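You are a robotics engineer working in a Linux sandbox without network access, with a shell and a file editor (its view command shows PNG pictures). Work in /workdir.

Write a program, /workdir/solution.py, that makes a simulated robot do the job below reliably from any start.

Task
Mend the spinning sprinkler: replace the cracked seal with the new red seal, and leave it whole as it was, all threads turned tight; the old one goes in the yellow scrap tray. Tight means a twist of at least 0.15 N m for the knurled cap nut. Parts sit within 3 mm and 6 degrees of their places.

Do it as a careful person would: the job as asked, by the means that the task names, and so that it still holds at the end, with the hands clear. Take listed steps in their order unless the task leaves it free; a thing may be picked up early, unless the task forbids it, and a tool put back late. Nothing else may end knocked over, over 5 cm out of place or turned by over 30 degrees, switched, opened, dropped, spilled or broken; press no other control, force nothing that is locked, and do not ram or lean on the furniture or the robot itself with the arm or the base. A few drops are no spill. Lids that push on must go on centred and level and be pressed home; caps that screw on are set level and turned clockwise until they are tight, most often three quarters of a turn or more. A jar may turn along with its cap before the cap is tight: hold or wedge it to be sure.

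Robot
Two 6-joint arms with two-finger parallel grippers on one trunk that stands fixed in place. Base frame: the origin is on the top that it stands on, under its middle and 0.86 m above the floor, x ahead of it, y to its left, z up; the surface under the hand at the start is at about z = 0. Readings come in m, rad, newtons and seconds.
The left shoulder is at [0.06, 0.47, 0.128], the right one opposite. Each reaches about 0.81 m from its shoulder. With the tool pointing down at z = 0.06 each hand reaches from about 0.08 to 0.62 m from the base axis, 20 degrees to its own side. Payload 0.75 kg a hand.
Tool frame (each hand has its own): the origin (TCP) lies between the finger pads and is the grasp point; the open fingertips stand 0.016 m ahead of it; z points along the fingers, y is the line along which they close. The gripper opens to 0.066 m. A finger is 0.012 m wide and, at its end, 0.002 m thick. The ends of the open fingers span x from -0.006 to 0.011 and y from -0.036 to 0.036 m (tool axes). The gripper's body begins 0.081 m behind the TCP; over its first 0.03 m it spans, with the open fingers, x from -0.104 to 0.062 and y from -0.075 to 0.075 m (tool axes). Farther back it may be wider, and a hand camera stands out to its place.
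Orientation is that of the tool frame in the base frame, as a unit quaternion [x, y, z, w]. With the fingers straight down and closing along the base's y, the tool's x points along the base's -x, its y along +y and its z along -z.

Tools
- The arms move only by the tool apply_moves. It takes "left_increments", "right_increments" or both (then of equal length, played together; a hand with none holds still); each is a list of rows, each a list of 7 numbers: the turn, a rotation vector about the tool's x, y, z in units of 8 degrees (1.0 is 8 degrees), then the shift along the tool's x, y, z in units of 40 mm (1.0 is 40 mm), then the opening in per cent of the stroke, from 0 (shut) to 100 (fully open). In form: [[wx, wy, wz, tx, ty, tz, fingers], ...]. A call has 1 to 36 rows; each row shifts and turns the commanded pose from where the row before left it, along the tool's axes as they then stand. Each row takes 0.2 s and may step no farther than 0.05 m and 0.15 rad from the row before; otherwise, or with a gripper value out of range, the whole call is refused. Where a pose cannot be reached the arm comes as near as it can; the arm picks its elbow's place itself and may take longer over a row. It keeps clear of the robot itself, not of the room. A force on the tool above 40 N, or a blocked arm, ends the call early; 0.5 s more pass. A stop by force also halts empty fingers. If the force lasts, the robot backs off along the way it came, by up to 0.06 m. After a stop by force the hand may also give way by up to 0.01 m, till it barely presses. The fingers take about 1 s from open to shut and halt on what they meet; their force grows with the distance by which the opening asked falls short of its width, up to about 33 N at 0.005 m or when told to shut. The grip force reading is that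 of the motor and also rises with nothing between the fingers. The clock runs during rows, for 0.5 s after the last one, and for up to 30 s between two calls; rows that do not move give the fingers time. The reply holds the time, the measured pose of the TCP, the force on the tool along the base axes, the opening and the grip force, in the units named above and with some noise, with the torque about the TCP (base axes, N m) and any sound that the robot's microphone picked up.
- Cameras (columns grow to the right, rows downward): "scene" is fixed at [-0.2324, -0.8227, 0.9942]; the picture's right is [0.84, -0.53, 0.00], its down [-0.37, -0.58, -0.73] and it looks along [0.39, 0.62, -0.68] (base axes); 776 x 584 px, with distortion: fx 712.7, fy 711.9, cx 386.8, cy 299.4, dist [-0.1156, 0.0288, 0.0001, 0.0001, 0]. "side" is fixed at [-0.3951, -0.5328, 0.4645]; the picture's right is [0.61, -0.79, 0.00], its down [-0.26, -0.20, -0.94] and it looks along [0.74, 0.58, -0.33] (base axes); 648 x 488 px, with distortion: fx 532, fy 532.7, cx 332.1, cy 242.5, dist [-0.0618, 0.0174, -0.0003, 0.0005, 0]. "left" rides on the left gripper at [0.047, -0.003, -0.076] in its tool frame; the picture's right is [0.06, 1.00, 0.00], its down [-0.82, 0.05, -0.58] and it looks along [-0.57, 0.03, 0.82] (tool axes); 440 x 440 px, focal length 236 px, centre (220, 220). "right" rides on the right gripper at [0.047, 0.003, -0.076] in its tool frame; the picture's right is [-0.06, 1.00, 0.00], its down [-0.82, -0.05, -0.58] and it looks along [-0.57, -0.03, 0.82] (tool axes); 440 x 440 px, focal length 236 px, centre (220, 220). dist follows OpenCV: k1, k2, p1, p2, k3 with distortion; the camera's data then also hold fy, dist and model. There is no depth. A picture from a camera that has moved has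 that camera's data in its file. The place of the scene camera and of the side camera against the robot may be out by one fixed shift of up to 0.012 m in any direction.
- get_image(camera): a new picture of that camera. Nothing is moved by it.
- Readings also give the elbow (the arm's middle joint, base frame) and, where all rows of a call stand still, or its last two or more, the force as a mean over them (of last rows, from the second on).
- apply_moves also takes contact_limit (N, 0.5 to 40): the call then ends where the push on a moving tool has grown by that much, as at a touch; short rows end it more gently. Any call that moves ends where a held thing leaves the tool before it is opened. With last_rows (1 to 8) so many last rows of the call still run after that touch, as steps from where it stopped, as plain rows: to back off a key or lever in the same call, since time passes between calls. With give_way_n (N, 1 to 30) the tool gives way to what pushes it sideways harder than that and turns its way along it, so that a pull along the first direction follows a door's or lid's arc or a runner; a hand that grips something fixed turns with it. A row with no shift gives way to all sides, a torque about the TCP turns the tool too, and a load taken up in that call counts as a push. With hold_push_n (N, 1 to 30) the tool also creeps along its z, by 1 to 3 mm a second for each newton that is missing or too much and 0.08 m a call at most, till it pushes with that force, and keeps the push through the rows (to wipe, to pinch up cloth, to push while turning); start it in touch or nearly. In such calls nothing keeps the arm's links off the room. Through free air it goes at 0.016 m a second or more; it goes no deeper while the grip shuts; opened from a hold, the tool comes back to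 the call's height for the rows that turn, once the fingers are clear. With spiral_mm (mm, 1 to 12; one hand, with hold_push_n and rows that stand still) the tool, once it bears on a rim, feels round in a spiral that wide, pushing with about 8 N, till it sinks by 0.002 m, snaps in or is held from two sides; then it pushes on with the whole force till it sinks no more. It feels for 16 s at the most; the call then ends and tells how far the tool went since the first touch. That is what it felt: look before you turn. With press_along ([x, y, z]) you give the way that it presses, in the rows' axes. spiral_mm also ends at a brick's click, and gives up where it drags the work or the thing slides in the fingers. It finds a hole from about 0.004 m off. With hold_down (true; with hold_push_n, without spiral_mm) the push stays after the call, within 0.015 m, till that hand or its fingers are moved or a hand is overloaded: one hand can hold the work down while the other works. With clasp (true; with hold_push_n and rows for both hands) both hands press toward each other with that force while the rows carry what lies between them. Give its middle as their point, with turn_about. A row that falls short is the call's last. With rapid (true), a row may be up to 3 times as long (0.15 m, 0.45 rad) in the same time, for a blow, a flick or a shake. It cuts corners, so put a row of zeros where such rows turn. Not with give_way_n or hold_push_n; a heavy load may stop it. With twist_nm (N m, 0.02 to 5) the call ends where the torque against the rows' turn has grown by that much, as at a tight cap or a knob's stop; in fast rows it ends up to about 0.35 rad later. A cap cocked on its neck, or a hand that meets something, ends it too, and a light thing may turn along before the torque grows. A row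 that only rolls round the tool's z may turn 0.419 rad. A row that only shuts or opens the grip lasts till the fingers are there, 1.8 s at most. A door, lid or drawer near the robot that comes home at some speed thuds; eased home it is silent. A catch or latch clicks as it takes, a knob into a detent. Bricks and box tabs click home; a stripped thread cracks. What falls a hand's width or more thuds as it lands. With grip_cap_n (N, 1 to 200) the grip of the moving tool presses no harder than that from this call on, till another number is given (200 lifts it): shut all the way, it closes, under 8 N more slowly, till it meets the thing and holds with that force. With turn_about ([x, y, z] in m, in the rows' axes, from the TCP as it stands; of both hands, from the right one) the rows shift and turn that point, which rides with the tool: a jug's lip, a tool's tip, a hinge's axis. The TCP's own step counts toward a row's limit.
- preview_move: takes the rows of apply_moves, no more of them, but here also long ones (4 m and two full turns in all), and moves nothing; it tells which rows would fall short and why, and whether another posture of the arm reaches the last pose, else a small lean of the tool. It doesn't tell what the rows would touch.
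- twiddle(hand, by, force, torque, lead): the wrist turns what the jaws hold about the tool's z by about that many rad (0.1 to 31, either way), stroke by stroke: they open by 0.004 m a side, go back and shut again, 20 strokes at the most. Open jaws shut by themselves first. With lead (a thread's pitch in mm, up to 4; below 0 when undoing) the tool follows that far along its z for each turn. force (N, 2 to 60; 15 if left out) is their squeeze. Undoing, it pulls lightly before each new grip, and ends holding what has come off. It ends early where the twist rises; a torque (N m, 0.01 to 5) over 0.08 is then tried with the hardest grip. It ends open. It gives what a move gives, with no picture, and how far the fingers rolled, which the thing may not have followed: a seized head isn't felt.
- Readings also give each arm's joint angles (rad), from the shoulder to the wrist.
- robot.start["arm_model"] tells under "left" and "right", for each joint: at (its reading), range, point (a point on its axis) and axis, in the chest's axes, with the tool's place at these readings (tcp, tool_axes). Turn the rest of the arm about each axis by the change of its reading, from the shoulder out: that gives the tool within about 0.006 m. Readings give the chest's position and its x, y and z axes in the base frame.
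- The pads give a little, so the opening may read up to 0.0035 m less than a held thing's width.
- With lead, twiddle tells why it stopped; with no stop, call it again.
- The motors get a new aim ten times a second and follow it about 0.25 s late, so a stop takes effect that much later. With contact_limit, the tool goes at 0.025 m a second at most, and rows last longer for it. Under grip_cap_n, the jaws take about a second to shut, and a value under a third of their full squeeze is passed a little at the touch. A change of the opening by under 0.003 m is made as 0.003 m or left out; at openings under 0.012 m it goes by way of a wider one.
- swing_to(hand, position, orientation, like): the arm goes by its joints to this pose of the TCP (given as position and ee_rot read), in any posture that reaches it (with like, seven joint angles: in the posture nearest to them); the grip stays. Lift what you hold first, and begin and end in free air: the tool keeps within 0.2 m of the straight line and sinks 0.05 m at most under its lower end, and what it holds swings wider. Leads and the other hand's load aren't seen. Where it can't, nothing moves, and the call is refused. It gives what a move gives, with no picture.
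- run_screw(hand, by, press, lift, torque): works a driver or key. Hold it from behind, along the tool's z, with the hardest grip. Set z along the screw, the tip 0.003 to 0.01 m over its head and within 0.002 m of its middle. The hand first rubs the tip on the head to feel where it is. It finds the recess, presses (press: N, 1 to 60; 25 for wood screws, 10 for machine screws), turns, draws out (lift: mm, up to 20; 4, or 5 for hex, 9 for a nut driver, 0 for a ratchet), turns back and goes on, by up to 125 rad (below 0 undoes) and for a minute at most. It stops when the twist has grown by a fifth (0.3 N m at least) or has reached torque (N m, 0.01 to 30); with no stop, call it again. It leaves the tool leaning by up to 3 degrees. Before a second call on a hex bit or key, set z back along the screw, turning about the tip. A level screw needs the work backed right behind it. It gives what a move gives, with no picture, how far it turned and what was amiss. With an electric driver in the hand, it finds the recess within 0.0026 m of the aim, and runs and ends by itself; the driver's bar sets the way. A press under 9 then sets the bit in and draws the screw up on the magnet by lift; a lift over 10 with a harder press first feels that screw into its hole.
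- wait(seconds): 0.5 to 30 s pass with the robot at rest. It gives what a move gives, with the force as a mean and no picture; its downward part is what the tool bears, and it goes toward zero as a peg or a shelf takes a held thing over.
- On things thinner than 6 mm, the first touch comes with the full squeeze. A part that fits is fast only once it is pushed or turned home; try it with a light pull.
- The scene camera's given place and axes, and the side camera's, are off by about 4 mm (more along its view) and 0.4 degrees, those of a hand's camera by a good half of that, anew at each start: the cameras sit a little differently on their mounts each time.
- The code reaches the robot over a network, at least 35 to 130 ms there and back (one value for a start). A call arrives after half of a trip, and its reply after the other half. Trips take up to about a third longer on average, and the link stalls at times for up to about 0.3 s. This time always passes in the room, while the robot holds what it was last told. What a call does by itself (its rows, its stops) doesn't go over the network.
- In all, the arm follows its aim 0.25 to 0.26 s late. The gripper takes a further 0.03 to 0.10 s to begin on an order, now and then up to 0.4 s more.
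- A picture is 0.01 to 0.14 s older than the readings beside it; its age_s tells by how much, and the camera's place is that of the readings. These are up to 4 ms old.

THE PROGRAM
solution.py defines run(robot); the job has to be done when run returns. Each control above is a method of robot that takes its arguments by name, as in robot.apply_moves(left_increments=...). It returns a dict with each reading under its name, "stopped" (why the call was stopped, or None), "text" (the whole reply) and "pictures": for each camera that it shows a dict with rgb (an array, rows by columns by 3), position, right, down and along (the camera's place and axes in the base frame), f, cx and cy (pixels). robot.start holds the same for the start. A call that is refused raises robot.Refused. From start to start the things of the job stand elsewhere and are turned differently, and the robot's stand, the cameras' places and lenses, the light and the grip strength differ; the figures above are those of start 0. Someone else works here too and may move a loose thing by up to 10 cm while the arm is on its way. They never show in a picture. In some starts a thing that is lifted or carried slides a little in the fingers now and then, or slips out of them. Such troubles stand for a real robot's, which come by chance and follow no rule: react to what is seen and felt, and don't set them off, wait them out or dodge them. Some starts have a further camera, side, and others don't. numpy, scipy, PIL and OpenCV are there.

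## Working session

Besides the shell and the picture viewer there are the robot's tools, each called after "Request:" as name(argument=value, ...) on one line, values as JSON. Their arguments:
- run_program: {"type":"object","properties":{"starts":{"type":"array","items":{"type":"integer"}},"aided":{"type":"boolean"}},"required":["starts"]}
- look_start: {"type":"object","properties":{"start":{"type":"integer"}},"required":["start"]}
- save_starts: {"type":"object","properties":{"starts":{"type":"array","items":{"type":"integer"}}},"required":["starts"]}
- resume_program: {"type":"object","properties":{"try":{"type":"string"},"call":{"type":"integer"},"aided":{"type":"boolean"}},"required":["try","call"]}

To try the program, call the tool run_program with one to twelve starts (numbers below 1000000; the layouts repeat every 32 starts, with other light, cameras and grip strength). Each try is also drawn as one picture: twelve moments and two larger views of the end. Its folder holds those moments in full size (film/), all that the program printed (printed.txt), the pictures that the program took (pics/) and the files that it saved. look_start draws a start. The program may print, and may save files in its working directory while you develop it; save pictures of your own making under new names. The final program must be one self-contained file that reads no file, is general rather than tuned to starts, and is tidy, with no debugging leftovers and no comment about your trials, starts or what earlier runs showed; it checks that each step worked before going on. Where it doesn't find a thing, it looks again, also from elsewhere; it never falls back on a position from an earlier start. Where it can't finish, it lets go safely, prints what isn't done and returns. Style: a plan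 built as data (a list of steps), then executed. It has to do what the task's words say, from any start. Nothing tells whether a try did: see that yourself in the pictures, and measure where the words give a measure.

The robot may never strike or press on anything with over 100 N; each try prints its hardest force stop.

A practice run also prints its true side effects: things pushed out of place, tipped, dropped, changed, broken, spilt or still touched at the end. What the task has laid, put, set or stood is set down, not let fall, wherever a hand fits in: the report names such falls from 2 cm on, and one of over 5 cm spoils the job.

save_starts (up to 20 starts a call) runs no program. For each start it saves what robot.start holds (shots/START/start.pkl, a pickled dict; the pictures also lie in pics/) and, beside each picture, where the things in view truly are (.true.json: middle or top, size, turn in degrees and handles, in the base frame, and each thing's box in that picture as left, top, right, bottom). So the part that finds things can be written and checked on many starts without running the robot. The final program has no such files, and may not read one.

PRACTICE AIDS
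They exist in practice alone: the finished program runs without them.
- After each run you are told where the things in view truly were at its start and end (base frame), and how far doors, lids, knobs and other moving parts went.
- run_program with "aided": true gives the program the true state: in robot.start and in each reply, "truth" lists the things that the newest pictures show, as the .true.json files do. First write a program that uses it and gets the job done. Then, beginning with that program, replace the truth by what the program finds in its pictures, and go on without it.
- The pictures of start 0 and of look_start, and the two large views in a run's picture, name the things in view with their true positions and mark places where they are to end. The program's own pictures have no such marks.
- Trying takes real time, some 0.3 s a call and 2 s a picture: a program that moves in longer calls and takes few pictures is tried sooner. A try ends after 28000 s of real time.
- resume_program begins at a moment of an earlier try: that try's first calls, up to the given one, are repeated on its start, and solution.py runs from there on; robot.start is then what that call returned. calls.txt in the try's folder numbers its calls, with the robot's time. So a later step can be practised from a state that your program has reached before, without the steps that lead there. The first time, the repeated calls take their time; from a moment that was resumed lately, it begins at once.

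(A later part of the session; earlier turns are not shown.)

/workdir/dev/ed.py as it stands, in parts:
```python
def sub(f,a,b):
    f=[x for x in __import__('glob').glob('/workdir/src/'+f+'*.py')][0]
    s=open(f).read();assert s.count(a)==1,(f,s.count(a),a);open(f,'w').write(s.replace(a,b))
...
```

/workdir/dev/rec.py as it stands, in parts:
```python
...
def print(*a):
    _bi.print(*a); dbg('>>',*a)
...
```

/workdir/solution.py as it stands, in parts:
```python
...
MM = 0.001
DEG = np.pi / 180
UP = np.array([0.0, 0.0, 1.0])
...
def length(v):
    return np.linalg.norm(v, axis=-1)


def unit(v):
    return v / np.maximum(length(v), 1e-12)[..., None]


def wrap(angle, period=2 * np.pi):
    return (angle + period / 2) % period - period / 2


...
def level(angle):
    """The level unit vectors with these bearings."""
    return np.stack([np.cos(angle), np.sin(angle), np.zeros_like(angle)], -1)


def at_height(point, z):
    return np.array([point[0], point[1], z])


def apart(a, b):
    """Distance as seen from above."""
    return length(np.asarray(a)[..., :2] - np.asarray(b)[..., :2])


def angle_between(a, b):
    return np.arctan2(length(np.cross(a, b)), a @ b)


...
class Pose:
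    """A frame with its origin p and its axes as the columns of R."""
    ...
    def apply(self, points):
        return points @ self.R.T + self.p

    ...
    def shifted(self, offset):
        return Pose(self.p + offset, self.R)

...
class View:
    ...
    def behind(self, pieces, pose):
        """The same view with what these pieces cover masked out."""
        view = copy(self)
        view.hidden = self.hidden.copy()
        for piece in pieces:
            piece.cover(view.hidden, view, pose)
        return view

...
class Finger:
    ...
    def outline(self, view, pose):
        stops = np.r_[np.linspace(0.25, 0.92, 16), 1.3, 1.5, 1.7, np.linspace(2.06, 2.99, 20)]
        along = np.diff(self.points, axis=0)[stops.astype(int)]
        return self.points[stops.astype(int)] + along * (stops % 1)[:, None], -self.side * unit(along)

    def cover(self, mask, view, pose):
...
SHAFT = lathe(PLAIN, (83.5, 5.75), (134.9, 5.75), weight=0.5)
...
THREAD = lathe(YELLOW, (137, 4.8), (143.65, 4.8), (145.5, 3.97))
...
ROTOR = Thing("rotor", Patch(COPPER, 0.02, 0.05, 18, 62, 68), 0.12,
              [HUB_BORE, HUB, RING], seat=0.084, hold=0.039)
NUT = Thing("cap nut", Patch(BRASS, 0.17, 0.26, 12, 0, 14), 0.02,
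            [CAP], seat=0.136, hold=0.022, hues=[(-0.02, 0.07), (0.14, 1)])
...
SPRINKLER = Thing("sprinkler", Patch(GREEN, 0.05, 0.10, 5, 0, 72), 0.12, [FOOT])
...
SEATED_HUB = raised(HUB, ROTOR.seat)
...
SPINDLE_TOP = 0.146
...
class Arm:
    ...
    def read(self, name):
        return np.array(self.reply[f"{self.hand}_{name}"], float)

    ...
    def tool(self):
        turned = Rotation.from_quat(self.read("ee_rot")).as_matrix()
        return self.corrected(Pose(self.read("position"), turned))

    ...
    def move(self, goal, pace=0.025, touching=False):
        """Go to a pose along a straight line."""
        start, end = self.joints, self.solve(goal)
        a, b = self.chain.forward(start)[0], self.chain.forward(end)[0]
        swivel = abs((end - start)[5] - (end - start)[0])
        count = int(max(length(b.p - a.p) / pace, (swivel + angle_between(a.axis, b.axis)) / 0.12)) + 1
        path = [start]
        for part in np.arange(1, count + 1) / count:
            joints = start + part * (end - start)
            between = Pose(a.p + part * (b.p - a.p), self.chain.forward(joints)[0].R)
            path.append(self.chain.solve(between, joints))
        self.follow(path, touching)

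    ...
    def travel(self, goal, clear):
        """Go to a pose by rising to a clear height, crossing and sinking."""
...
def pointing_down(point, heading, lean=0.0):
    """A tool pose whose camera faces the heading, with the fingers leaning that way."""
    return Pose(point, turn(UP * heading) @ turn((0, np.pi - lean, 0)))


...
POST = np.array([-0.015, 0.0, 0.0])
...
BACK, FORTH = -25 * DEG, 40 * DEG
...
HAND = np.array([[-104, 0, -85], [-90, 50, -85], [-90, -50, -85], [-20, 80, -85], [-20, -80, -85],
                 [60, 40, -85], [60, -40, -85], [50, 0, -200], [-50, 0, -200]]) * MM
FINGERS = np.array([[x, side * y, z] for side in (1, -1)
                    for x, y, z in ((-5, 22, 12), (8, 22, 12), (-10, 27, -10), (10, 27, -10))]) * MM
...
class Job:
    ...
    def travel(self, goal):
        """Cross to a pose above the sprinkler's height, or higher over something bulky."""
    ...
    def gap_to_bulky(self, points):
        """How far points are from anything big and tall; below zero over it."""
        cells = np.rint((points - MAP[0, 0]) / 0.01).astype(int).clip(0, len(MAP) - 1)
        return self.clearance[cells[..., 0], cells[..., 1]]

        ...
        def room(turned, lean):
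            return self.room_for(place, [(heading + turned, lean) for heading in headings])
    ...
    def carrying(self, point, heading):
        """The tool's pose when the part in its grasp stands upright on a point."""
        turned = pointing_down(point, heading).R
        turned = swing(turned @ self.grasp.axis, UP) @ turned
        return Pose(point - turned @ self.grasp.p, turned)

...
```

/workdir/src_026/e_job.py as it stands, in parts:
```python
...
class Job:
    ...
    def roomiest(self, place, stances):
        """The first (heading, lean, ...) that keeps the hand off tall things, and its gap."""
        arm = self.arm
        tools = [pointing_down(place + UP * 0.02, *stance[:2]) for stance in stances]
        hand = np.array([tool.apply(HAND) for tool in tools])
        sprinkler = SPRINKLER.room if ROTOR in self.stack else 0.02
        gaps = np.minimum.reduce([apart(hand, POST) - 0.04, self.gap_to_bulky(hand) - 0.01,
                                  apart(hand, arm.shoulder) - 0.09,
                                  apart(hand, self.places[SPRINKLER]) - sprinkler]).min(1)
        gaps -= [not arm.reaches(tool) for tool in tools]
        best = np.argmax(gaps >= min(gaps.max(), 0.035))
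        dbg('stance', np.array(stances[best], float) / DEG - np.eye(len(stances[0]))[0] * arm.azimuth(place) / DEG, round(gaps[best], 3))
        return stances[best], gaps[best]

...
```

```bash
cd /workdir && sed -n 1300,1680p solution.py
```

```text
    def look_closer(self, part, before):
        """Measure a part's pose again on the way down to it."""
        view = self.arm.look()
        if not is_standing(before):
            found = match(view, part.shape, before, leeway(5, 3))
            if found.support > 0.65:
                return found.pose
        pose = self.find(view, part, 0.04)
        if pose is None:
            self.decoys[part].append(part.place(before))
            raise Setback(f"the {part.name} is no longer where it was")
        return pose

    def lift(self, part, pose):
        """Grip a part on the table and raise it; tells whether it can go on in this grasp."""
        def gripping(gap):
            return self.carrying(part.place(pose) + UP * gap, heading)
        arm = self.arm
        arm.grip(WIDE)
        heading, lean, release = self.stance_for(part, pose)
        self.plan_grasp(part, lean, is_lying(pose))
        for gap in (0.07, 0.03, 0.03, 0.03):
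            aim = gripping(gap)
            self.travel(aim)
            before, pose = pose, self.look_closer(part, pose)
            if not (is_standing(pose) and is_standing(before) and apart(pose.p, before.p) < 0.02):
                heading, lean, release = self.stance_for(part, pose)
                self.plan_grasp(part, lean, is_lying(pose))
            change = aim.step_to(gripping(0.03))
            if length(change[:3]) < 0.012 and length(change[3:]) < 20 * DEG:
                break
        else:
            raise Setback(f"the {part.name} cannot be made out")
        arm.move(gripping(0.03), 0.01)
        self.snag = None if arm.creep(gripping(3 * MM), 5 * MM, 7 * MM, 18) else heading
        if self.snag is not None:
            raise Setback(f"the fingers do not get down beside the {part.name}")
        arm.settle(gripping(0), 0.8 * MM, 1.2 * MM)
        self.close_on(part)
        self.decoys.clear()
        if release is not None:
            self.plan_grasp(part, release, is_lying(pose))
        if is_lying(pose) and release == lean:
            self.skew = bearing(pose.axis) - heading
        goal = arm.tool.shifted(UP * 0.035) if is_lying(pose) else gripping(0.03)
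        offset = at_height(part.place(pose) - self.places[SPRINKLER], 0)
        if part is ROTOR and length(offset) < 0.065:
            goal = goal.shifted(0.04 * unit(offset) - offset)  # Its ring has to clear the stem.
        arm.move(goal, 0.01)
        return release is None

    def pick_up(self, part, destination):
        """Take a part from the table in the grasp that its destination needs."""
        for _ in range(4):
            if self.lift(part, self.locate(part, destination)):
                self.check_grasp(0.42)
                return
            self.put_down(self.parking(part))
        raise Setback(f"the {part.name} cannot be stood up")

    def put_down(self, place):
        """Lower the held part until it stands, and let it go."""
        arm, part, heading = self.arm, self.held, self.heading_at(place)
        if part is ROTOR:
            self.rotor_mark += heading - arm.heading
        self.travel(self.carrying(place + UP * 0.04, heading))
        arm.move(self.carrying(place + UP * 0.012, heading), 0.01)
        if arm.creep(self.carrying(place - UP * 0.025, heading), 2 * MM, 4.5 * MM, 13):
            raise Setback(f"the {part.name} met no surface")
        self.places[part] = self.underside
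        self.let_go(0.1)

    def grip_on_spindle(self, part, *destinations):
        """Grip a seal or the rotor where it sits; returns the hand's heading."""
        self.use_arm_for(self.places[SPRINKLER], *destinations)
        arm = self.arm
        arm.grip(WIDE)
        view = self.look_at(self.places[SPRINKLER])
        base = self.sight(view, 1.5)
        if part is ROTOR:
            self.follow_rotor(view, Pose(base + UP * (part.seat + self.rise)))
            if self.rotor_home is None:
                self.rotor_home = self.rotor_mark
        heading = self.heading_over_spindle()
        self.plan_grasp(part, self.lean_for(part, *destinations))
        self.travel(self.carrying(base + UP * (0.175 - part.hold), heading))
        if apart(base, self.sight(arm.look(), 0.5)) > 0.01:
            raise Setback("the sprinkler is no longer where it was")
        place = self.places[SPRINKLER] + UP * (part.seat + self.rise)
        arm.move(self.carrying(place + UP * 8 * MM, heading), 0.012)
        arm.settle(self.carrying(place, heading), 0.7 * MM)
        self.close_on(part)
        return heading

    def grip_nut(self, roll):
        """Turn the open hand to a roll angle and grip the nut on the spindle's axis."""
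        in_place = self.held and not self.lean
        self.plan_grasp(NUT, 0)
        if in_place:
            self.arm.grip(AJAR)
        else:
            self.let_go(0.2)
            self.use_arm_for(self.places[SPRINKLER])
            self.arm.grip(WIDE)
            base = self.sight(self.look_at(self.places[SPRINKLER]), 1.5)
            self.travel(self.carrying(base + UP * 0.175, self.arm.azimuth(base)))
        arm = self.arm
        arm.roll(roll)
        view = arm.look()
        base = self.sight(view, 0.3)
        if apart(base, arm.tool.p) > 0.02:
            raise Setback("the hand is not over the spindle")
        self.is_on_spindle(view, NUT, self.rise, 1.5)
        arm.settle(self.carrying(base + UP * (NUT.seat + self.rise), arm.heading), 0.7 * MM)
        self.close_on(NUT)

    # Taking the sprinkler apart

    def unscrew(self):
        """Undo the nut stroke by stroke until a light pull lifts it off."""
        undone = self.rise
        for _ in range(12):
            self.grip_nut(Arm.ROLL)
            arm = self.arm
            turned, _ = arm.roll(-Arm.ROLL, -2 * Arm.ROLL * PITCH)
            self.rise -= turned * PITCH
            undone -= turned * PITCH
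            if undone > THREAD_LENGTH:
                start = arm.tool
                if arm.creep(start.shifted(UP * 8 * MM), 2.5 * MM, 5 * MM, 15):
                    return arm.move(start.shifted(UP * 0.02), 0.01)
                arm.nudge(start)
        raise Setback("the cap nut does not come off")

    def pull_off(self, part):
        heading = self.grip_on_spindle(part, *([self.places[TRAY]] if part is OLD_SEAL else []))
        self.arm.move(self.carrying(self.places[SPRINKLER] + UP * (SPINDLE_TOP + 0.015), heading), 5 * MM)

    def take_off(self, part):
        if part is NUT:
            self.unscrew()
        else:
            self.pull_off(part)
        self.stack.remove(part)
        self.rise = 0.0
        self.check_grasp()

    def set_aside(self, part):
        """Stand a part clear of the sprinkler, whether it is still on it or has dropped."""
        if part in self.stack:
            self.take_off(part)
        for _ in range(5):
            if self.held:
                self.put_down(self.parking(part))
            pose = self.locate(part)
            if is_standing(pose) and apart(pose.p, self.places[SPRINKLER]) > 0.18:
                return
            self.lift(part, pose)
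        raise Setback(f"the {part.name} cannot be stood up")

    def remove_nut(self):
        """A nut that has dropped is only looked for; it is fetched once the rotor is off."""
        if NUT in self.stack or self.held:
            self.set_aside(NUT)
        else:
            with suppress(Setback):
                self.locate(NUT)

    def is_in_tray(self, part):
        place = part.place(self.locate(part))
        self.locate(TRAY)
        return self.gap_to_tray(place) < -2 * MM

    def scrap(self, part):
        if part in self.stack:
            self.take_off(part)
        elif not self.held:
            if self.is_in_tray(part):
                return
            self.pick_up(part, self.places[TRAY])
        for height in (CRUISE, 0.13):
            before = self.places[TRAY]
            heading = self.heading_at(before)
            self.travel(pointing_down(at_height(before - 0.03 * level(heading), self.arm.floor + height), heading))
            if not self.find(self.check_grasp(), TRAY, 0.15):
                raise Setback("the scrap tray cannot be made out")
        if apart(self.places[TRAY], before) > 0.02:
            raise Setback("the scrap tray is no longer where it was")
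        self.put_down(at_height(self.places[TRAY], self.arm.floor + 4 * MM))
        if not self.is_in_tray(part):
            raise Setback(f"the {part.name} is not in the tray")

    # Putting it together

    def line_up(self, part):
        """Fetch a part and hold it just over the spindle's tip; returns the hand's heading."""
        if not self.held:
            self.pick_up(part, self.places[SPRINKLER])
        arm, heading = self.arm, self.heading_over_spindle()
        base = at_height(self.places[SPRINKLER], arm.floor)
        self.travel(self.carrying(base + UP * (SPINDLE_TOP + 0.035) + 0.015 * level(heading), heading))
        for gap, doubt in ((0.02, 1.5), (8 * MM, 0.3), (4 * MM, 0.15)):
            view = self.check_grasp(0.25)
            base = self.sight(view, doubt)
            if part is ROTOR and gap > 5 * MM:
                seen = rotor_bearing(view, view.tool @ self.grasp)
                heading = arm.heading + wrap(self.rotor_home - seen, THIRD)
                self.rotor_mark = self.rotor_home
            goal = self.carrying(base + UP * (SPINDLE_TOP + gap), heading)
            if gap > 0.01:
                arm.move(goal, 0.01)
            elif apart(goal.p, arm.tool.p) > 0.015:
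                raise Setback("the sprinkler is no longer where it was")
            else:
                arm.settle(goal, 0.4 * MM if gap < 5 * MM else 1.5 * MM, 2 * MM)
        return heading

    def feel_in(self, goal, step, lag):
        """Sink to a pose, rubbing round in small circles wherever the part catches."""
        arm = self.arm
        while not arm.creep(goal, step, lag):
            caught = arm.tool.p[2]
            for index in range(18):
                offset = level(arm.heading + index * 1.1) * (0.8 + 0.12 * index) * MM
                arm.nudge(Pose(at_height(goal.p + offset, caught - lag), goal.R), touching=True)
                if arm.tool.p[2] < caught - 1.8 * MM:
                    goal = Pose(at_height(arm.tool.p, goal.p[2]), goal.R)
                    break
            else:
                raise Setback(f"the {self.held.name} catches on the spindle")

    def slide_on(self, part):
        if part not in self.stack or self.rise > 2 * MM:
            heading = self.grip_on_spindle(part) if part in self.stack else self.line_up(part)
            arm, base = self.arm, self.places[SPRINKLER]
            for height, step, lag in ((SPINDLE_TOP - 0.02, 2, 4), (part.seat + 4 * MM, 5, 9)):
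                if self.underside[2] > base[2] + height:
                    self.feel_in(self.carrying(base + UP * height, heading), step * MM, lag * MM)
                    base = at_height(self.underside, base[2])
            arm.creep(arm.tool.shifted(-UP * 0.02), 4 * MM, 9 * MM)
            self.note_on_spindle(part)
            self.rise = 0.0
        self.let_go(0.175)
        view = self.arm.look()
        self.sight(view, 0.5)
        if not self.is_on_spindle(view, part, 0.0, 3):
            self.trace(part)
        if part not in self.stack or self.rise > 2 * MM:
            raise Setback(f"the {part.name} is not on its seat")

    def turn_rotor_home(self):
        """Leave the rotor's arms pointing as they did at first."""
        for _ in range(3):
            view = self.look_at(self.places[SPRINKLER])
            self.follow_rotor(view, Pose(self.sight(view, 1.0) + UP * ROTOR.seat))
            miss = wrap(self.rotor_home - self.rotor_mark, THIRD)
            if abs(miss) < 2.5 * DEG:
                return
            self.grip_on_spindle(ROTOR)
            self.arm.nudge(self.carrying(self.underside, self.arm.heading + miss))
            self.let_go(0.175)

    def start_nut(self):
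        """Set the nut on the thread and turn it backward a little, so that it lies level."""
        heading = self.line_up(NUT)
        arm, base = self.arm, self.places[SPRINKLER]
        for _ in range(3):
            arm.creep(self.carrying(base + UP * NUT.seat, heading), 2 * MM)
            if self.underside[2] < base[2] + SPINDLE_TOP + 2 * MM:
                break
        else:
            raise Setback("the cap nut does not come down on its thread")
        rest = at_height(base, self.underside[2] - 2 * MM)
        if not self.lean:
            for angle in (0.5, 1.0, 1.5):
                arm.move(self.carrying(rest, heading - angle), touching=True)
        arm.ease()
        self.note_on_spindle(NUT)
        self.rise = THREAD_LENGTH

    def screw_on(self):
        """Turn the nut down until it is low on the thread and a fresh grip turns it no farther."""
        if NUT not in self.stack:
            self.start_nut()
        jams = 0
        for stroke in range(15):
            self.grip_nut(-Arm.ROLL)
            turned, resisted = self.arm.roll(Arm.ROLL, 2 * Arm.ROLL * PITCH, 0.2, twist_nm=TWIST)
            idling = stroke > 3 and self.rise > THREAD_LENGTH - MM
            self.rise -= turned * PITCH
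            if resisted and turned < 0.8:
                if self.rise < THREAD_LENGTH / 2:
                    return self.let_go(0.2)
                jams += 1
            if idling or jams == 2:
                break
        self.take_off(NUT)
        raise Setback("the cap nut does not run down its thread")

    def inspect(self):
        self.use_arm_for(self.places[SPRINKLER])
        self.arm.grip(Arm.STROKE)
        view = self.look_at(self.places[SPRINKLER], 0.02)
        self.sight(view, 1.0)
        if not self.is_on_spindle(view, NUT, 0.0, 3) or self.rise > THREAD_LENGTH / 2:
            raise Setback("the cap nut is not seen on its seat")

    def withdraw(self):
        if self.held:
            self.put_down(self.parking(self.held))
        self.go_to_lookout(0)

    # After a setback

    def recover(self, regrasp):
        """Get the hand clear and find out what has become of the part that it had."""
        arm, part = self.arm, self.held
        arm.ease()
        if part and self.is_holding() and not (part is NUT and NUT in self.stack):
            lift = max(arm.floor + SPINDLE_TOP + 0.02 - self.underside[2], 0)
            free = (apart(self.underside, self.places[SPRINKLER]) > 0.01
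                    or arm.creep(arm.tool.shifted(UP * lift), 6 * MM, 0.014))
            if free and self.is_holding():
                if part in self.stack:
                    self.stack.remove(part)
                    self.rise = 0.0
                if regrasp:
                    self.put_down(self.parking(part))
                return
        self.let_go(0.2)
        if part:
            self.trace(part)


Step = namedtuple("Step", "title skill arguments", defaults=[()])

PLAN = [
    Step("find the things", Job.survey),
    Step("unscrew the cap nut and set it aside", Job.remove_nut),
    Step("lift off the rotor and set it aside", Job.set_aside, (ROTOR,)),
    Step("put the cracked seal in the scrap tray", Job.scrap, (OLD_SEAL,)),
    Step("have the cap nut ready", Job.set_aside, (NUT,)),
    Step("fit the red seal", Job.slide_on, (NEW_SEAL,)),
    Step("put the rotor back", Job.slide_on, (ROTOR,)),
    Step("turn the rotor as it was", Job.turn_rotor_home),
    Step("screw the cap nut tight", Job.screw_on),
    Step("look the sprinkler over", Job.inspect),
    Step("take the hands away", Job.withdraw),
]
ATTEMPTS = 8


def carry_out(job, step, refusal):
    """Try a step until it has worked.  Every second retry takes the part afresh."""
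    for attempt in range(ATTEMPTS):
        try:
            if job.troubled:
                job.recover(regrasp=attempt % 2 == 0)
                job.troubled = False
            step.skill(job, *step.arguments)
            return True
        except (Setback, refusal) as trouble:
            print(f"{step.title}: {trouble}")
            job.troubled = True
    return False


def run(robot):
    job = Job(robot)
    for index, step in enumerate(PLAN):
        if not carry_out(job, step, robot.Refused):
            carry_out(job, PLAN[-1], robot.Refused)
            print("Not done: " + "; ".join(step.title for step in PLAN[index:-1] or PLAN[-1:]))
            return
    print("The sprinkler is mended.")
```

```bash
cd /workdir && (python3 -m pyflakes solution.py 2>&1 | head; true) && awk 'length>100 {print FILENAME": "FNR": "length": "$0}' solution.py; grep -n "dbg\|np.save\|open(\|pickle\|truth" solution.py; python3 - <<'E'
import ast,re,collections
s=open('/workdir/solution.py').read()
t=ast.parse(s)
names=collections.Counter(re.findall(r'[A-Za-z_]\w*',s))
defs=set()
for n in ast.walk(t):
    if isinstance(n,(ast.FunctionDef,ast.ClassDef)): defs.add(n.name)
    if isinstance(n,ast.Name) and isinstance(n.ctx,ast.Store): defs.add(n.id)
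    if isinstance(n,ast.Attribute) and isinstance(n.ctx,ast.Store): defs.add(n.attr)
    if isinstance(n,ast.arg): defs.add(n.arg)
print([d for d in defs if names[d]<2])
# per-function unused locals
for f in ast.walk(t):
    if isinstance(f,ast.FunctionDef):
        st={n.id for n in ast.walk(f) if isinstance(n,ast.Name) and isinstance(n.ctx,ast.Store)}|{a.arg for a in f.args.args}
        ld={n.id for n in ast.walk(f) if isinstance(n,ast.Name) and isinstance(n.ctx,ast.Load)}
        u=st-ld-{'_','self'}
        if u: print(f.name,u)
E
cat build.sh; cat dev/ed.py
```

```text
python3.13: No module named pyflakes
solution.py: 241: 102:         return self.points[stops.astype(int)] + along * (stops % 1)[:, None], -self.side * unit(along)
solution.py: 794: 106:         return np.array([[2.3, 4 + 33 * lever, 6.3, 1.7, 3.5, 2.5], [0, 48 * lever, 6.5, 0, 0, 0]]) * 1e-3
solution.py: 832: 103:         count = int(max(length(b.p - a.p) / pace, (swivel + angle_between(a.axis, b.axis)) / 0.12)) + 1
solution.py: 1017: 106:         hand, fingers = (np.array([tool.apply(corners) for tool in tools]) for corners in (HAND, FINGERS))
solution.py: 1032: 102:             gaps = np.minimum(gaps, np.maximum(room(self.skew, BACK), room(self.skew + np.pi, FORTH)))
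solution.py: 1062: 102:             gaps -= [0.5 * (abs(wrap(stance[0] - self.snag, np.pi)) < 40 * DEG) for stance in stances]
solution.py: 1089: 102:         gaps = [self.gap_to_bulky(grid) - max(room, 0.08), apart(grid, POST) - max(room, 0.09) - 0.06,
solution.py: 1090: 104:                 apart(grid, self.arm.shoulder) - room - 0.1, apart(grid, self.places[SPRINKLER]) - 0.22]
solution.py: 1220: 103:         view = view.behind({NUT: [SEATED_HUB], ROTOR: [THREAD]}.get(part, [THREAD, SHAFT]), Pose(base))
solution.py: 1298: 104:         arm.move(Pose(at_height(arm.tool.p, max(arm.floor + height, arm.tool.p[2])), arm.tool.R), 0.015)
solution.py: 1436: 106:         self.arm.move(self.carrying(self.places[SPRINKLER] + UP * (SPINDLE_TOP + 0.015), heading), 5 * MM)
solution.py: 1483: 115:             self.travel(pointing_down(at_height(before - 0.03 * level(heading), self.arm.floor + height), heading))
solution.py: 1500: 103:         self.travel(self.carrying(base + UP * (SPINDLE_TOP + 0.035) + 0.015 * level(heading), heading))
['__matmul__']
outline {'view', 'pose'}
#!/bin/sh
# build.sh [final]
cd /workdir
if [ "$1" = final ]; then cat src/*.py | grep -v -E '^\s*dbg\(|# dbg$' > solution.py; else cat src/*.py dev/rec.py > solution.py; fi
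python3 -c "import ast;ast.parse(open('solution.py').read())" && wc -l solution.py
def sub(f,a,b):
    f=[x for x in __import__('glob').glob('/workdir/src/'+f+'*.py')][0]
    s=open(f).read();assert s.count(a)==1,(f,s.count(a),a);open(f,'w').write(s.replace(a,b))
def between(f,a,z,b):
    f=[x for x in __import__('glob').glob('/workdir/src/'+f+'*.py')][0]
    s=open(f).read();i=s.index(a);j=s.index(z,i+1) if z else len(s);open(f,'w').write(s[:i]+b+s[j:])
```

```bash
cd /workdir && cp -r src src_031 && python3 - <<'E'
exec(open('dev/ed.py').read())
sub('b','''        along = np.diff(self.points, axis=0)[stops.astype(int)]
        return self.points[stops.astype(int)] + along * (stops % 1)[:, None], -self.side * unit(along)
''','''        edges = stops.astype(int)
        along = np.diff(self.points, axis=0)[edges]
        return self.points[edges] + along * (stops % 1)[:, None], -self.side * unit(along)
''')
sub('d','''        return np.array([[2.3, 4 + 33 * lever, 6.3, 1.7, 3.5, 2.5], [0, 48 * lever, 6.5, 0, 0, 0]]) * 1e-3
''','''        return np.array([[2.3, 4 + 33 * lever, 6.3, 1.7, 3.5, 2.5],
                         [0, 48 * lever, 6.5, 0, 0, 0]]) * 1e-3
''')
sub('d','''        swivel = abs((end - start)[5] - (end - start)[0])
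        count = int(max(length(b.p - a.p) / pace, (swivel + angle_between(a.axis, b.axis)) / 0.12)) + 1
''','''        angle = abs((end - start)[5] - (end - start)[0]) + angle_between(a.axis, b.axis)
        count = int(max(length(b.p - a.p) / pace, angle / 0.12)) + 1
''')
sub('e','''        hand, fingers = (np.array([tool.apply(corners) for tool in tools]) for corners in (HAND, FINGERS))
''','''        hand = np.array([tool.apply(HAND) for tool in tools])
        fingers = np.array([tool.apply(FINGERS) for tool in tools])
''')
sub('e','''            gaps = np.minimum(gaps, np.maximum(room(self.skew, BACK), room(self.skew + np.pi, FORTH)))
''','''            to_stand_up = np.maximum(room(self.skew, BACK), room(self.skew + np.pi, FORTH))
            gaps = np.minimum(gaps, to_stand_up)
''')
sub('e','''            gaps -= [0.5 * (abs(wrap(stance[0] - self.snag, np.pi)) < 40 * DEG) for stance in stances]
''','''            turned = np.array([stance[0] for stance in stances]) - self.snag
            gaps -= 0.5 * (np.abs(wrap(turned, np.pi)) < 40 * DEG)
''')
sub('e','''        gaps = [self.gap_to_bulky(grid) - max(room, 0.08), apart(grid, POST) - max(room, 0.09) - 0.06,
                apart(grid, self.arm.shoulder) - room - 0.1, apart(grid, self.places[SPRINKLER]) - 0.22]
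''','''        gaps = [self.gap_to_bulky(grid) - max(room, 0.08),
                apart(grid, POST) - max(room, 0.09) - 0.06,
                apart(grid, self.arm.shoulder) - room - 0.1,
                apart(grid, self.places[SPRINKLER]) - 0.22]
''')
sub('e','''        view = view.behind({NUT: [SEATED_HUB], ROTOR: [THREAD]}.get(part, [THREAD, SHAFT]), Pose(base))
''','''        in_the_way = {NUT: [SEATED_HUB], ROTOR: [THREAD]}.get(part, [THREAD, SHAFT])
        view = view.behind(in_the_way, Pose(base))
''')
sub('e','''        arm.move(Pose(at_height(arm.tool.p, max(arm.floor + height, arm.tool.p[2])), arm.tool.R), 0.015)
''','''        arm.move(arm.tool.shifted(UP * max(arm.floor + height - arm.tool.p[2], 0)), 0.015)
''')
sub('e','''        self.arm.move(self.carrying(self.places[SPRINKLER] + UP * (SPINDLE_TOP + 0.015), heading), 5 * MM)
''','''        above = self.places[SPRINKLER] + UP * (SPINDLE_TOP + 0.015)
        self.arm.move(self.carrying(above, heading), 5 * MM)
''')
sub('e','''            self.travel(pointing_down(at_height(before - 0.03 * level(heading), self.arm.floor + height), heading))
''','''            above = at_height(before - 0.03 * level(heading), self.arm.floor + height)
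            self.travel(pointing_down(above, heading))
''')
sub('e','''        base = at_height(self.places[SPRINKLER], arm.floor)
        self.travel(self.carrying(base + UP * (SPINDLE_TOP + 0.035) + 0.015 * level(heading), heading))
''','''        above = at_height(self.places[SPRINKLER], arm.floor + SPINDLE_TOP + 0.035)
        self.travel(self.carrying(above + 0.015 * level(heading), heading))
''')
E
./build.sh final; awk 'length>100 {print FILENAME": "FNR": "length": "$0}' solution.py; grep -n "dbg" src/*.py | head -40
```

```text
1684 solution.py
src/c_parts.py:164:    dbg('  cracks', score.max(), grid.reshape(-1, 3)[score.argmax()] / MM)
src/d_arm.py:280:            dbg('   creep', (self.tool.p - at_height(goal.p, height)) / MM, round(self.tool.p[2] / MM, 1), self.read('wrist_force'), self.read('moment'))
src/e_job.py:86:            dbg('bend', start.p[:2] / MM, bend[:2] / MM, goal.p[:2] / MM, self.held and self.held.name)
src/e_job.py:132:        dbg('heading', (headings[roomiest(gaps)] - headings[0]) / DEG, gaps[roomiest(gaps)])
src/e_job.py:165:        dbg('stance', np.array(stances[best], float) / DEG - np.eye(3)[0] * headings[0] / DEG, round(gaps[best], 3), round(gaps[:len(direct)].max(), 3))
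src/e_job.py:197:        dbg('parking', part.name, grid[merit.argmax()], np.array(gaps)[:, merit.argmax()])
src/e_job.py:216:            dbg('no sprinkler', best and best[1:])
src/e_job.py:219:        dbg('sight', arm.hand, base / MM, best.pose.axis[:2] / DEG, np.array(best[1:]))
src/e_job.py:257:            dbg('  candidate', place[:2] / MM, np.array(found[1:]), view.hue(thing.shape[0], found.pose), int(found.pose.tilt / DEG))
src/e_job.py:261:        dbg('find', thing.name, np.array([merit]), pose and thing.place(pose) / MM, pose and pose.axis[:2] / DEG)
src/e_job.py:321:        np.save('clear.npy', self.clearance)  # dbg
src/e_job.py:334:        dbg('on spindle', part.name, (found.pose.p - base - UP * part.seat) / MM, np.array(found[1:]))
src/e_job.py:382:        dbg('grip', part.name, self.arm.width, self.arm.read('grip_force'))
src/e_job.py:397:        dbg('free', (view.tool.inverse() @ slid.pose).p / MM, (view.tool.inverse() @ slid.pose).axis[:2] / DEG, np.array(slid[1:]))
src/e_job.py:400:        dbg('held', part.name, (view.tool.inverse() @ found.pose).p / MM, (view.tool.inverse() @ found.pose).axis[:2] / DEG, np.array(found[1:]))
src/e_job.py:542:            dbg('stroke', self.rise / MM, arm.read('moment'), arm.width)
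src/e_job.py:633:            dbg('  lined', (arm.tool.p - goal.p) / MM)
src/e_job.py:641:            arm.look()  # dbg
src/e_job.py:645:                dbg('   rub', offset[:2] / MM, (arm.tool.p - at_height(goal.p, caught)) / MM)
src/e_job.py:677:            dbg('rotor miss', miss / DEG)
src/e_job.py:695:        dbg('nut rests', (rest[2] - base[2]) / MM + 2)
src/e_job.py:696:        arm.look()  # dbg
src/e_job.py:714:            dbg('stroke', self.rise / MM, turned, resisted, self.arm.read('moment'), self.arm.width)
src/e_job.py:780:        dbg('=====', step.title, job.arm.reply['time_s'])
```

Request:
run_program(starts=[200,201,202,203,204,205,206,207,208,209,210,211], aided=false)

```text
start 200: the program ran to its end; ended at 677 s after 455 calls; force stops 0; side effects: none; picture: runs/031_start200/film.png
truly, at the start (base frame, m): sprinkler foot middle [0.341, -0.043, 0.073], turned -88.0 degrees; red seal middle [0.04, 0.128, 0.011], turned -115.0 degrees; sprinkler rotor middle [0.327, -0.042, 0.125], turned -88.0 degrees; knurled cap nut middle [0.336, -0.043, 0.149], turned -88.0 degrees; cracked seal middle [0.336, -0.043, 0.077], turned -88.0 degrees; yellow scrap tray top [0.307, -0.236, 0.004], turned -76.0 degrees; yellow scrap tray middle [0.307, -0.236, 0.014], turned -76.0 degrees; sprinkler leaflet middle [0.591, -0.221, 0.133], turned -101.0 degrees; spares dish middle [0.04, 0.128, 0.004], turned -115.0 degrees
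truly, at the end (base frame, m): sprinkler foot middle [0.341, -0.043, 0.073], turned -88.0 degrees; red seal middle [0.335, -0.043, 0.077], turned -63.0 degrees; sprinkler rotor middle [0.327, -0.042, 0.125], turned -87.0 degrees; knurled cap nut middle [0.335, -0.043, 0.149], turned 173.0 degrees; cracked seal middle [0.303, -0.235, 0.011], turned -99.0 degrees; yellow scrap tray top [0.307, -0.236, 0.004], turned -76.0 degrees; yellow scrap tray middle [0.307, -0.236, 0.014], turned -76.0 degrees; sprinkler leaflet middle [0.591, -0.221, 0.133], turned -101.0 degrees
The sprinkler is mended.

start 201: the program ran to its end; ended at 673 s after 436 calls; force stops 0; side effects: none; picture: runs/031_start201/film.png
truly, at the start (base frame, m): sprinkler foot middle [0.304, 0.022, 0.073], turned -84.0 degrees; red seal middle [0.085, 0.098, 0.011], turned -94.0 degrees; sprinkler rotor middle [0.29, 0.022, 0.125], turned -84.0 degrees; knurled cap nut middle [0.298, 0.021, 0.149], turned -84.0 degrees; cracked seal middle [0.298, 0.021, 0.077], turned -84.0 degrees; yellow scrap tray top [0.106, -0.185, 0.004], turned -110.0 degrees; yellow scrap tray middle [0.106, -0.185, 0.014], turned -110.0 degrees; spares dish middle [0.085, 0.098, 0.004], turned -94.0 degrees; sprinkler leaflet middle [0.491, -0.358, 0.133], turned -76.0 degrees
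truly, at the end (base frame, m): sprinkler foot middle [0.3, 0.023, 0.073], turned -88.0 degrees; red seal middle [0.294, 0.023, 0.077], turned -167.0 degrees; sprinkler rotor middle [0.286, 0.024, 0.125], turned -87.0 degrees; knurled cap nut middle [0.294, 0.023, 0.149], turned -160.0 degrees; cracked seal middle [0.106, -0.183, 0.011], turned -66.0 degrees; yellow scrap tray top [0.106, -0.184, 0.004], turned -110.0 degrees; sprinkler leaflet middle [0.491, -0.358, 0.133], turned -76.0 degrees; yellow scrap tray middle [0.106, -0.184, 0.014], turned -110.0 degrees
The sprinkler is mended.

start 202: the program ran to its end; ended at 666 s after 467 calls; force stops 0; side effects: none; picture: runs/031_start202/film.png
truly, at the start (base frame, m): sprinkler foot middle [0.158, -0.092, 0.073], turned -93.0 degrees; red seal middle [0.24, 0.083, 0.011], turned -57.0 degrees; sprinkler rotor middle [0.145, -0.089, 0.125], turned -93.0 degrees; knurled cap nut middle [0.152, -0.091, 0.149], turned -93.0 degrees; cracked seal middle [0.152, -0.091, 0.077], turned -93.0 degrees; yellow scrap tray top [0.222, -0.27, 0.004], turned -111.0 degrees; yellow scrap tray middle [0.222, -0.27, 0.014], turned -111.0 degrees; sprinkler leaflet middle [0.61, -0.227, 0.133], turned -96.0 degrees
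truly, at the end (base frame, m): sprinkler foot middle [0.156, -0.093, 0.073], turned -91.0 degrees; red seal middle [0.151, -0.093, 0.077], turned -61.0 degrees; sprinkler rotor middle [0.143, -0.091, 0.125], turned -92.0 degrees; knurled cap nut middle [0.151, -0.093, 0.149], turned 172.0 degrees; cracked seal middle [0.218, -0.273, 0.011], turned 13.0 degrees; yellow scrap tray top [0.222, -0.269, 0.004], turned -111.0 degrees; yellow scrap tray middle [0.222, -0.269, 0.014], turned -111.0 degrees; spares dish middle [0.239, 0.083, 0.004], turned -58.0 degrees; sprinkler leaflet middle [0.61, -0.227, 0.133], turned -96.0 degrees
The sprinkler is mended.

start 203: the program ran to its end; ended at 649 s after 433 calls; force stops 0; side effects: none; picture: runs/031_start203/film.png
truly, at the start (base frame, m): sprinkler foot middle [0.179, -0.034, 0.073], turned -80.0 degrees; red seal middle [0.206, 0.159, 0.011], turned -116.0 degrees; sprinkler rotor middle [0.166, -0.035, 0.125], turned -80.0 degrees; knurled cap nut middle [0.174, -0.035, 0.149], turned -80.0 degrees; cracked seal middle [0.174, -0.035, 0.077], turned -80.0 degrees; yellow scrap tray top [0.163, -0.243, 0.004], turned -62.0 degrees; spares dish middle [0.206, 0.159, 0.004], turned -116.0 degrees; yellow scrap tray middle [0.163, -0.243, 0.014], turned -62.0 degrees; sprinkler leaflet middle [0.603, -0.248, 0.133], turned -95.0 degrees
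truly, at the end (base frame, m): sprinkler foot middle [0.179, -0.036, 0.073], turned -79.0 degrees; red seal middle [0.173, -0.037, 0.077], turned -108.0 degrees; sprinkler rotor middle [0.165, -0.037, 0.125], turned -79.0 degrees; knurled cap nut middle [0.173, -0.037, 0.149], turned -161.0 degrees; cracked seal middle [0.166, -0.239, 0.011], turned -87.0 degrees; yellow scrap tray top [0.164, -0.242, 0.004], turned -62.0 degrees; yellow scrap tray middle [0.164, -0.242, 0.014], turned -62.0 degrees; spares dish middle [0.207, 0.159, 0.004], turned -116.0 degrees; sprinkler leaflet middle [0.603, -0.248, 0.133], turned -95.0 degrees
The sprinkler is mended.

start 204: the program ran to its end; ended at 696 s after 469 calls; force stops 0; side effects: none; picture: runs/031_start204/film.png
truly, at the start (base frame, m): sprinkler foot middle [0.223, -0.088, 0.073], turned -83.0 degrees; red seal middle [0.134, 0.077, 0.011], turned -89.0 degrees; sprinkler rotor middle [0.209, -0.088, 0.125], turned -83.0 degrees; knurled cap nut middle [0.217, -0.089, 0.149], turned -83.0 degrees; cracked seal middle [0.217, -0.089, 0.077], turned -83.0 degrees; yellow scrap tray top [0.218, -0.272, 0.004], turned -84.0 degrees; sprinkler leaflet middle [0.454, -0.372, 0.133], turned -84.0 degrees; yellow scrap tray middle [0.218, -0.272, 0.014], turned -84.0 degrees
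truly, at the end (base frame, m): sprinkler foot middle [0.223, -0.088, 0.073], turned -84.0 degrees; red seal middle [0.218, -0.089, 0.077], turned -109.0 degrees; sprinkler rotor middle [0.21, -0.088, 0.125], turned -84.0 degrees; knurled cap nut middle [0.218, -0.089, 0.149], turned 66.0 degrees; cracked seal middle [0.221, -0.273, 0.011], turned -62.0 degrees; yellow scrap tray top [0.22, -0.27, 0.004], turned -84.0 degrees; sprinkler leaflet middle [0.454, -0.372, 0.133], turned -84.0 degrees; yellow scrap tray middle [0.22, -0.27, 0.014], turned -84.0 degrees
screw the cap nut tight: the fingers do not get down beside the cap nut
The sprinkler is mended.

start 205: the program ran to its end; ended at 607 s after 411 calls; force stops 0; side effects: none; picture: runs/031_start205/film.png
truly, at the start (base frame, m): sprinkler foot middle [0.312, -0.123, 0.073], turned -94.0 degrees; red seal middle [0.146, -0.05, 0.011], turned -83.0 degrees; sprinkler rotor middle [0.299, -0.12, 0.125], turned -94.0 degrees; knurled cap nut middle [0.307, -0.122, 0.149], turned -94.0 degrees; cracked seal middle [0.307, -0.122, 0.077], turned -94.0 degrees; yellow scrap tray top [0.309, -0.284, 0.004], turned -75.0 degrees; yellow scrap tray middle [0.309, -0.284, 0.014], turned -75.0 degrees; sprinkler leaflet middle [0.561, -0.255, 0.133], turned -82.0 degrees
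truly, at the end (base frame, m): sprinkler foot middle [0.313, -0.123, 0.073], turned -95.0 degrees; red seal middle [0.307, -0.122, 0.077], turned -106.0 degrees; sprinkler rotor middle [0.299, -0.12, 0.125], turned -94.0 degrees; knurled cap nut middle [0.307, -0.122, 0.149], turned -162.0 degrees; cracked seal middle [0.309, -0.282, 0.011], turned -112.0 degrees; yellow scrap tray top [0.31, -0.284, 0.004], turned -75.0 degrees; yellow scrap tray middle [0.31, -0.284, 0.014], turned -75.0 degrees; sprinkler leaflet middle [0.561, -0.255, 0.133], turned -82.0 degrees
The sprinkler is mended.

start 206: the program ran to its end; ended at 1032 s after 642 calls; force stops 0; side effects: none; picture: runs/031_start206/film.png
truly, at the start (base frame, m): sprinkler foot middle [0.282, -0.01, 0.073], turned -89.0 degrees; red seal middle [0.208, 0.142, 0.011], turned -62.0 degrees; sprinkler rotor middle [0.269, -0.009, 0.125], turned -89.0 degrees; knurled cap nut middle [0.277, -0.01, 0.149], turned -89.0 degrees; cracked seal middle [0.277, -0.01, 0.077], turned -89.0 degrees; yellow scrap tray top [0.224, -0.254, 0.004], turned -112.0 degrees; spares dish middle [0.208, 0.142, 0.004], turned -62.0 degrees; yellow scrap tray middle [0.224, -0.254, 0.014], turned -112.0 degrees; sprinkler leaflet middle [0.608, -0.211, 0.133], turned -96.0 degrees
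truly, at the end (base frame, m): sprinkler foot middle [0.278, -0.01, 0.073], turned -86.0 degrees; red seal middle [0.273, -0.01, 0.077], turned -66.0 degrees; sprinkler rotor middle [0.265, -0.01, 0.125], turned -86.0 degrees; knurled cap nut middle [0.273, -0.011, 0.149], turned -54.0 degrees; cracked seal middle [0.222, -0.243, 0.011], turned -78.0 degrees; yellow scrap tray top [0.218, -0.246, 0.004], turned -111.0 degrees; yellow scrap tray middle [0.218, -0.246, 0.014], turned -111.0 degrees; spares dish middle [0.208, 0.142, 0.004], turned -62.0 degrees; sprinkler leaflet middle [0.608, -0.211, 0.133], turned -96.0 degrees
put the rotor back: the rotor is no longer where it was
screw the cap nut tight: the right arm was stopped: stopped in row 5 (right hand): the held thing left the tool; the commanded pose is now the measured one
screw the cap nut tight: the cap nut cannot be made out
screw the cap nut tight: the cap nut cannot be made out
screw the cap nut tight: the fingers missed the cap nut
screw the cap nut tight: the fingers do not get down beside the cap nut
screw the cap nut tight: the fingers do not get down beside the cap nut
screw the cap nut tight: the fingers do not get down beside the cap nut
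The sprinkler is mended.

start 207: the program ran to its end; ended at 640 s after 415 calls; force stops 0; side effects: none; picture: runs/031_start207/film.png
truly, at the start (base frame, m): sprinkler foot middle [0.241, -0.061, 0.073], turned -84.0 degrees; red seal middle [0.152, 0.1, 0.011], turned -57.0 degrees; sprinkler rotor middle [0.227, -0.061, 0.125], turned -84.0 degrees; knurled cap nut middle [0.235, -0.061, 0.149], turned -84.0 degrees; cracked seal middle [0.235, -0.061, 0.077], turned -84.0 degrees; yellow scrap tray top [0.205, -0.256, 0.004], turned -106.0 degrees; sprinkler leaflet middle [0.569, -0.276, 0.133], turned -89.0 degrees; yellow scrap tray middle [0.205, -0.256, 0.014], turned -106.0 degrees
truly, at the end (base frame, m): sprinkler foot middle [0.241, -0.06, 0.073], turned -86.0 degrees; red seal middle [0.236, -0.061, 0.077], turned -49.0 degrees; sprinkler rotor middle [0.228, -0.059, 0.125], turned -85.0 degrees; knurled cap nut middle [0.235, -0.061, 0.149], turned 173.0 degrees; cracked seal middle [0.203, -0.252, 0.011], turned -93.0 degrees; yellow scrap tray top [0.207, -0.253, 0.004], turned -106.0 degrees; yellow scrap tray middle [0.207, -0.253, 0.014], turned -106.0 degrees; sprinkler leaflet middle [0.569, -0.276, 0.133], turned -89.0 degrees; spares dish middle [0.152, 0.099, 0.004], turned -57.0 degrees
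The sprinkler is mended.

start 208: the program ran to its end; ended at 662 s after 433 calls; force stops 0; side effects: none; picture: runs/031_start208/film.png
truly, at the start (base frame, m): sprinkler foot middle [0.17, -0.046, 0.073], turned -73.0 degrees; red seal middle [0.212, 0.121, 0.011], turned -77.0 degrees; sprinkler rotor middle [0.156, -0.049, 0.125], turned -73.0 degrees; knurled cap nut middle [0.164, -0.048, 0.149], turned -73.0 degrees; cracked seal middle [0.164, -0.048, 0.077], turned -73.0 degrees; yellow scrap tray top [0.259, -0.243, 0.004], turned -85.0 degrees; sprinkler leaflet middle [0.509, -0.287, 0.133], turned -112.0 degrees; yellow scrap tray middle [0.259, -0.243, 0.014], turned -85.0 degrees
truly, at the end (base frame, m): sprinkler foot middle [0.172, -0.048, 0.073], turned -75.0 degrees; red seal middle [0.166, -0.05, 0.077], turned -110.0 degrees; sprinkler rotor middle [0.158, -0.05, 0.125], turned -75.0 degrees; knurled cap nut middle [0.166, -0.05, 0.149], turned -157.0 degrees; cracked seal middle [0.258, -0.245, 0.011], turned -66.0 degrees; yellow scrap tray top [0.259, -0.243, 0.004], turned -85.0 degrees; yellow scrap tray middle [0.259, -0.243, 0.014], turned -85.0 degrees; sprinkler leaflet middle [0.509, -0.287, 0.133], turned -112.0 degrees; spares dish middle [0.213, 0.121, 0.004], turned -77.0 degrees
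The sprinkler is mended.

start 209: the program ran to its end; ended at 623 s after 429 calls; force stops 0; side effects: none; picture: runs/031_start209/film.png
truly, at the start (base frame, m): sprinkler foot middle [0.337, -0.086, 0.073], turned -71.0 degrees; red seal middle [0.174, 0.038, 0.011], turned -94.0 degrees; sprinkler rotor middle [0.323, -0.089, 0.125], turned -71.0 degrees; knurled cap nut middle [0.331, -0.088, 0.149], turned -71.0 degrees; cracked seal middle [0.331, -0.088, 0.077], turned -71.0 degrees; yellow scrap tray top [0.22, -0.28, 0.004], turned -96.0 degrees; yellow scrap tray middle [0.22, -0.28, 0.014], turned -96.0 degrees; sprinkler leaflet middle [0.617, -0.197, 0.133], turned -90.0 degrees
truly, at the end (base frame, m): sprinkler foot middle [0.337, -0.086, 0.073], turned -72.0 degrees; red seal middle [0.332, -0.087, 0.077], turned -97.0 degrees; sprinkler rotor middle [0.324, -0.088, 0.125], turned -71.0 degrees; knurled cap nut middle [0.332, -0.087, 0.149], turned -129.0 degrees; cracked seal middle [0.22, -0.277, 0.011], turned -95.0 degrees; yellow scrap tray top [0.22, -0.28, 0.004], turned -96.0 degrees; yellow scrap tray middle [0.22, -0.28, 0.014], turned -96.0 degrees
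The sprinkler is mended.

start 210: the program ran to its end; ended at 766 s after 509 calls; force stops 0; side effects: none; picture: runs/031_start210/film.png
truly, at the start (base frame, m): sprinkler foot middle [0.163, -0.037, 0.073], turned -103.0 degrees; red seal middle [0.245, 0.141, 0.011], turned -60.0 degrees; sprinkler rotor middle [0.15, -0.032, 0.125], turned -103.0 degrees; knurled cap nut middle [0.157, -0.035, 0.149], turned -103.0 degrees; cracked seal middle [0.157, -0.035, 0.077], turned -103.0 degrees; yellow scrap tray top [0.107, -0.227, 0.004], turned -93.0 degrees; spares dish middle [0.245, 0.141, 0.004], turned -60.0 degrees; sprinkler leaflet middle [0.546, -0.148, 0.133], turned -87.0 degrees; yellow scrap tray middle [0.107, -0.227, 0.014], turned -93.0 degrees
truly, at the end (base frame, m): sprinkler foot middle [0.163, -0.037, 0.073], turned -103.0 degrees; red seal middle [0.158, -0.036, 0.077], turned -79.0 degrees; sprinkler rotor middle [0.15, -0.033, 0.125], turned -102.0 degrees; knurled cap nut middle [0.158, -0.036, 0.149], turned 45.0 degrees; cracked seal middle [0.103, -0.231, 0.011], turned -61.0 degrees; yellow scrap tray top [0.106, -0.231, 0.004], turned -93.0 degrees; yellow scrap tray middle [0.106, -0.231, 0.014], turned -93.0 degrees; spares dish middle [0.246, 0.141, 0.004], turned -60.0 degrees; sprinkler leaflet middle [0.546, -0.148, 0.133], turned -87.0 degrees
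unscrew the cap nut and set it aside: the right arm was stopped: stopped in row 9 (right hand): the held thing left the tool; the commanded pose is now the measured one
have the cap nut ready: the right arm was stopped: stopped in row 7 (right hand): the held thing left the tool; the commanded pose is now the measured one
The sprinkler is mended.

start 211: the program ran to its end; ended at 661 s after 439 calls; force stops 0; side effects: none; picture: runs/031_start211/film.png
truly, at the start (base frame, m): sprinkler foot middle [0.33, -0.047, 0.073], turned -65.0 degrees; red seal middle [0.056, 0.13, 0.011], turned -86.0 degrees; sprinkler rotor middle [0.317, -0.052, 0.125], turned -65.0 degrees; knurled cap nut middle [0.325, -0.05, 0.149], turned -65.0 degrees; cracked seal middle [0.325, -0.05, 0.077], turned -65.0 degrees; yellow scrap tray top [0.074, -0.121, 0.004], turned -95.0 degrees; sprinkler leaflet middle [0.596, -0.165, 0.133], turned -79.0 degrees; spares dish middle [0.056, 0.13, 0.004], turned -86.0 degrees; yellow scrap tray middle [0.074, -0.121, 0.014], turned -95.0 degrees
truly, at the end (base frame, m): sprinkler foot middle [0.331, -0.047, 0.073], turned -65.0 degrees; red seal middle [0.326, -0.05, 0.077], turned -41.0 degrees; sprinkler rotor middle [0.318, -0.052, 0.125], turned -66.0 degrees; knurled cap nut middle [0.326, -0.05, 0.149], turned -140.0 degrees; cracked seal middle [0.079, -0.118, 0.011], turned -150.0 degrees; yellow scrap tray top [0.074, -0.121, 0.004], turned -95.0 degrees; yellow scrap tray middle [0.074, -0.121, 0.014], turned -95.0 degrees
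The sprinkler is mended.
```

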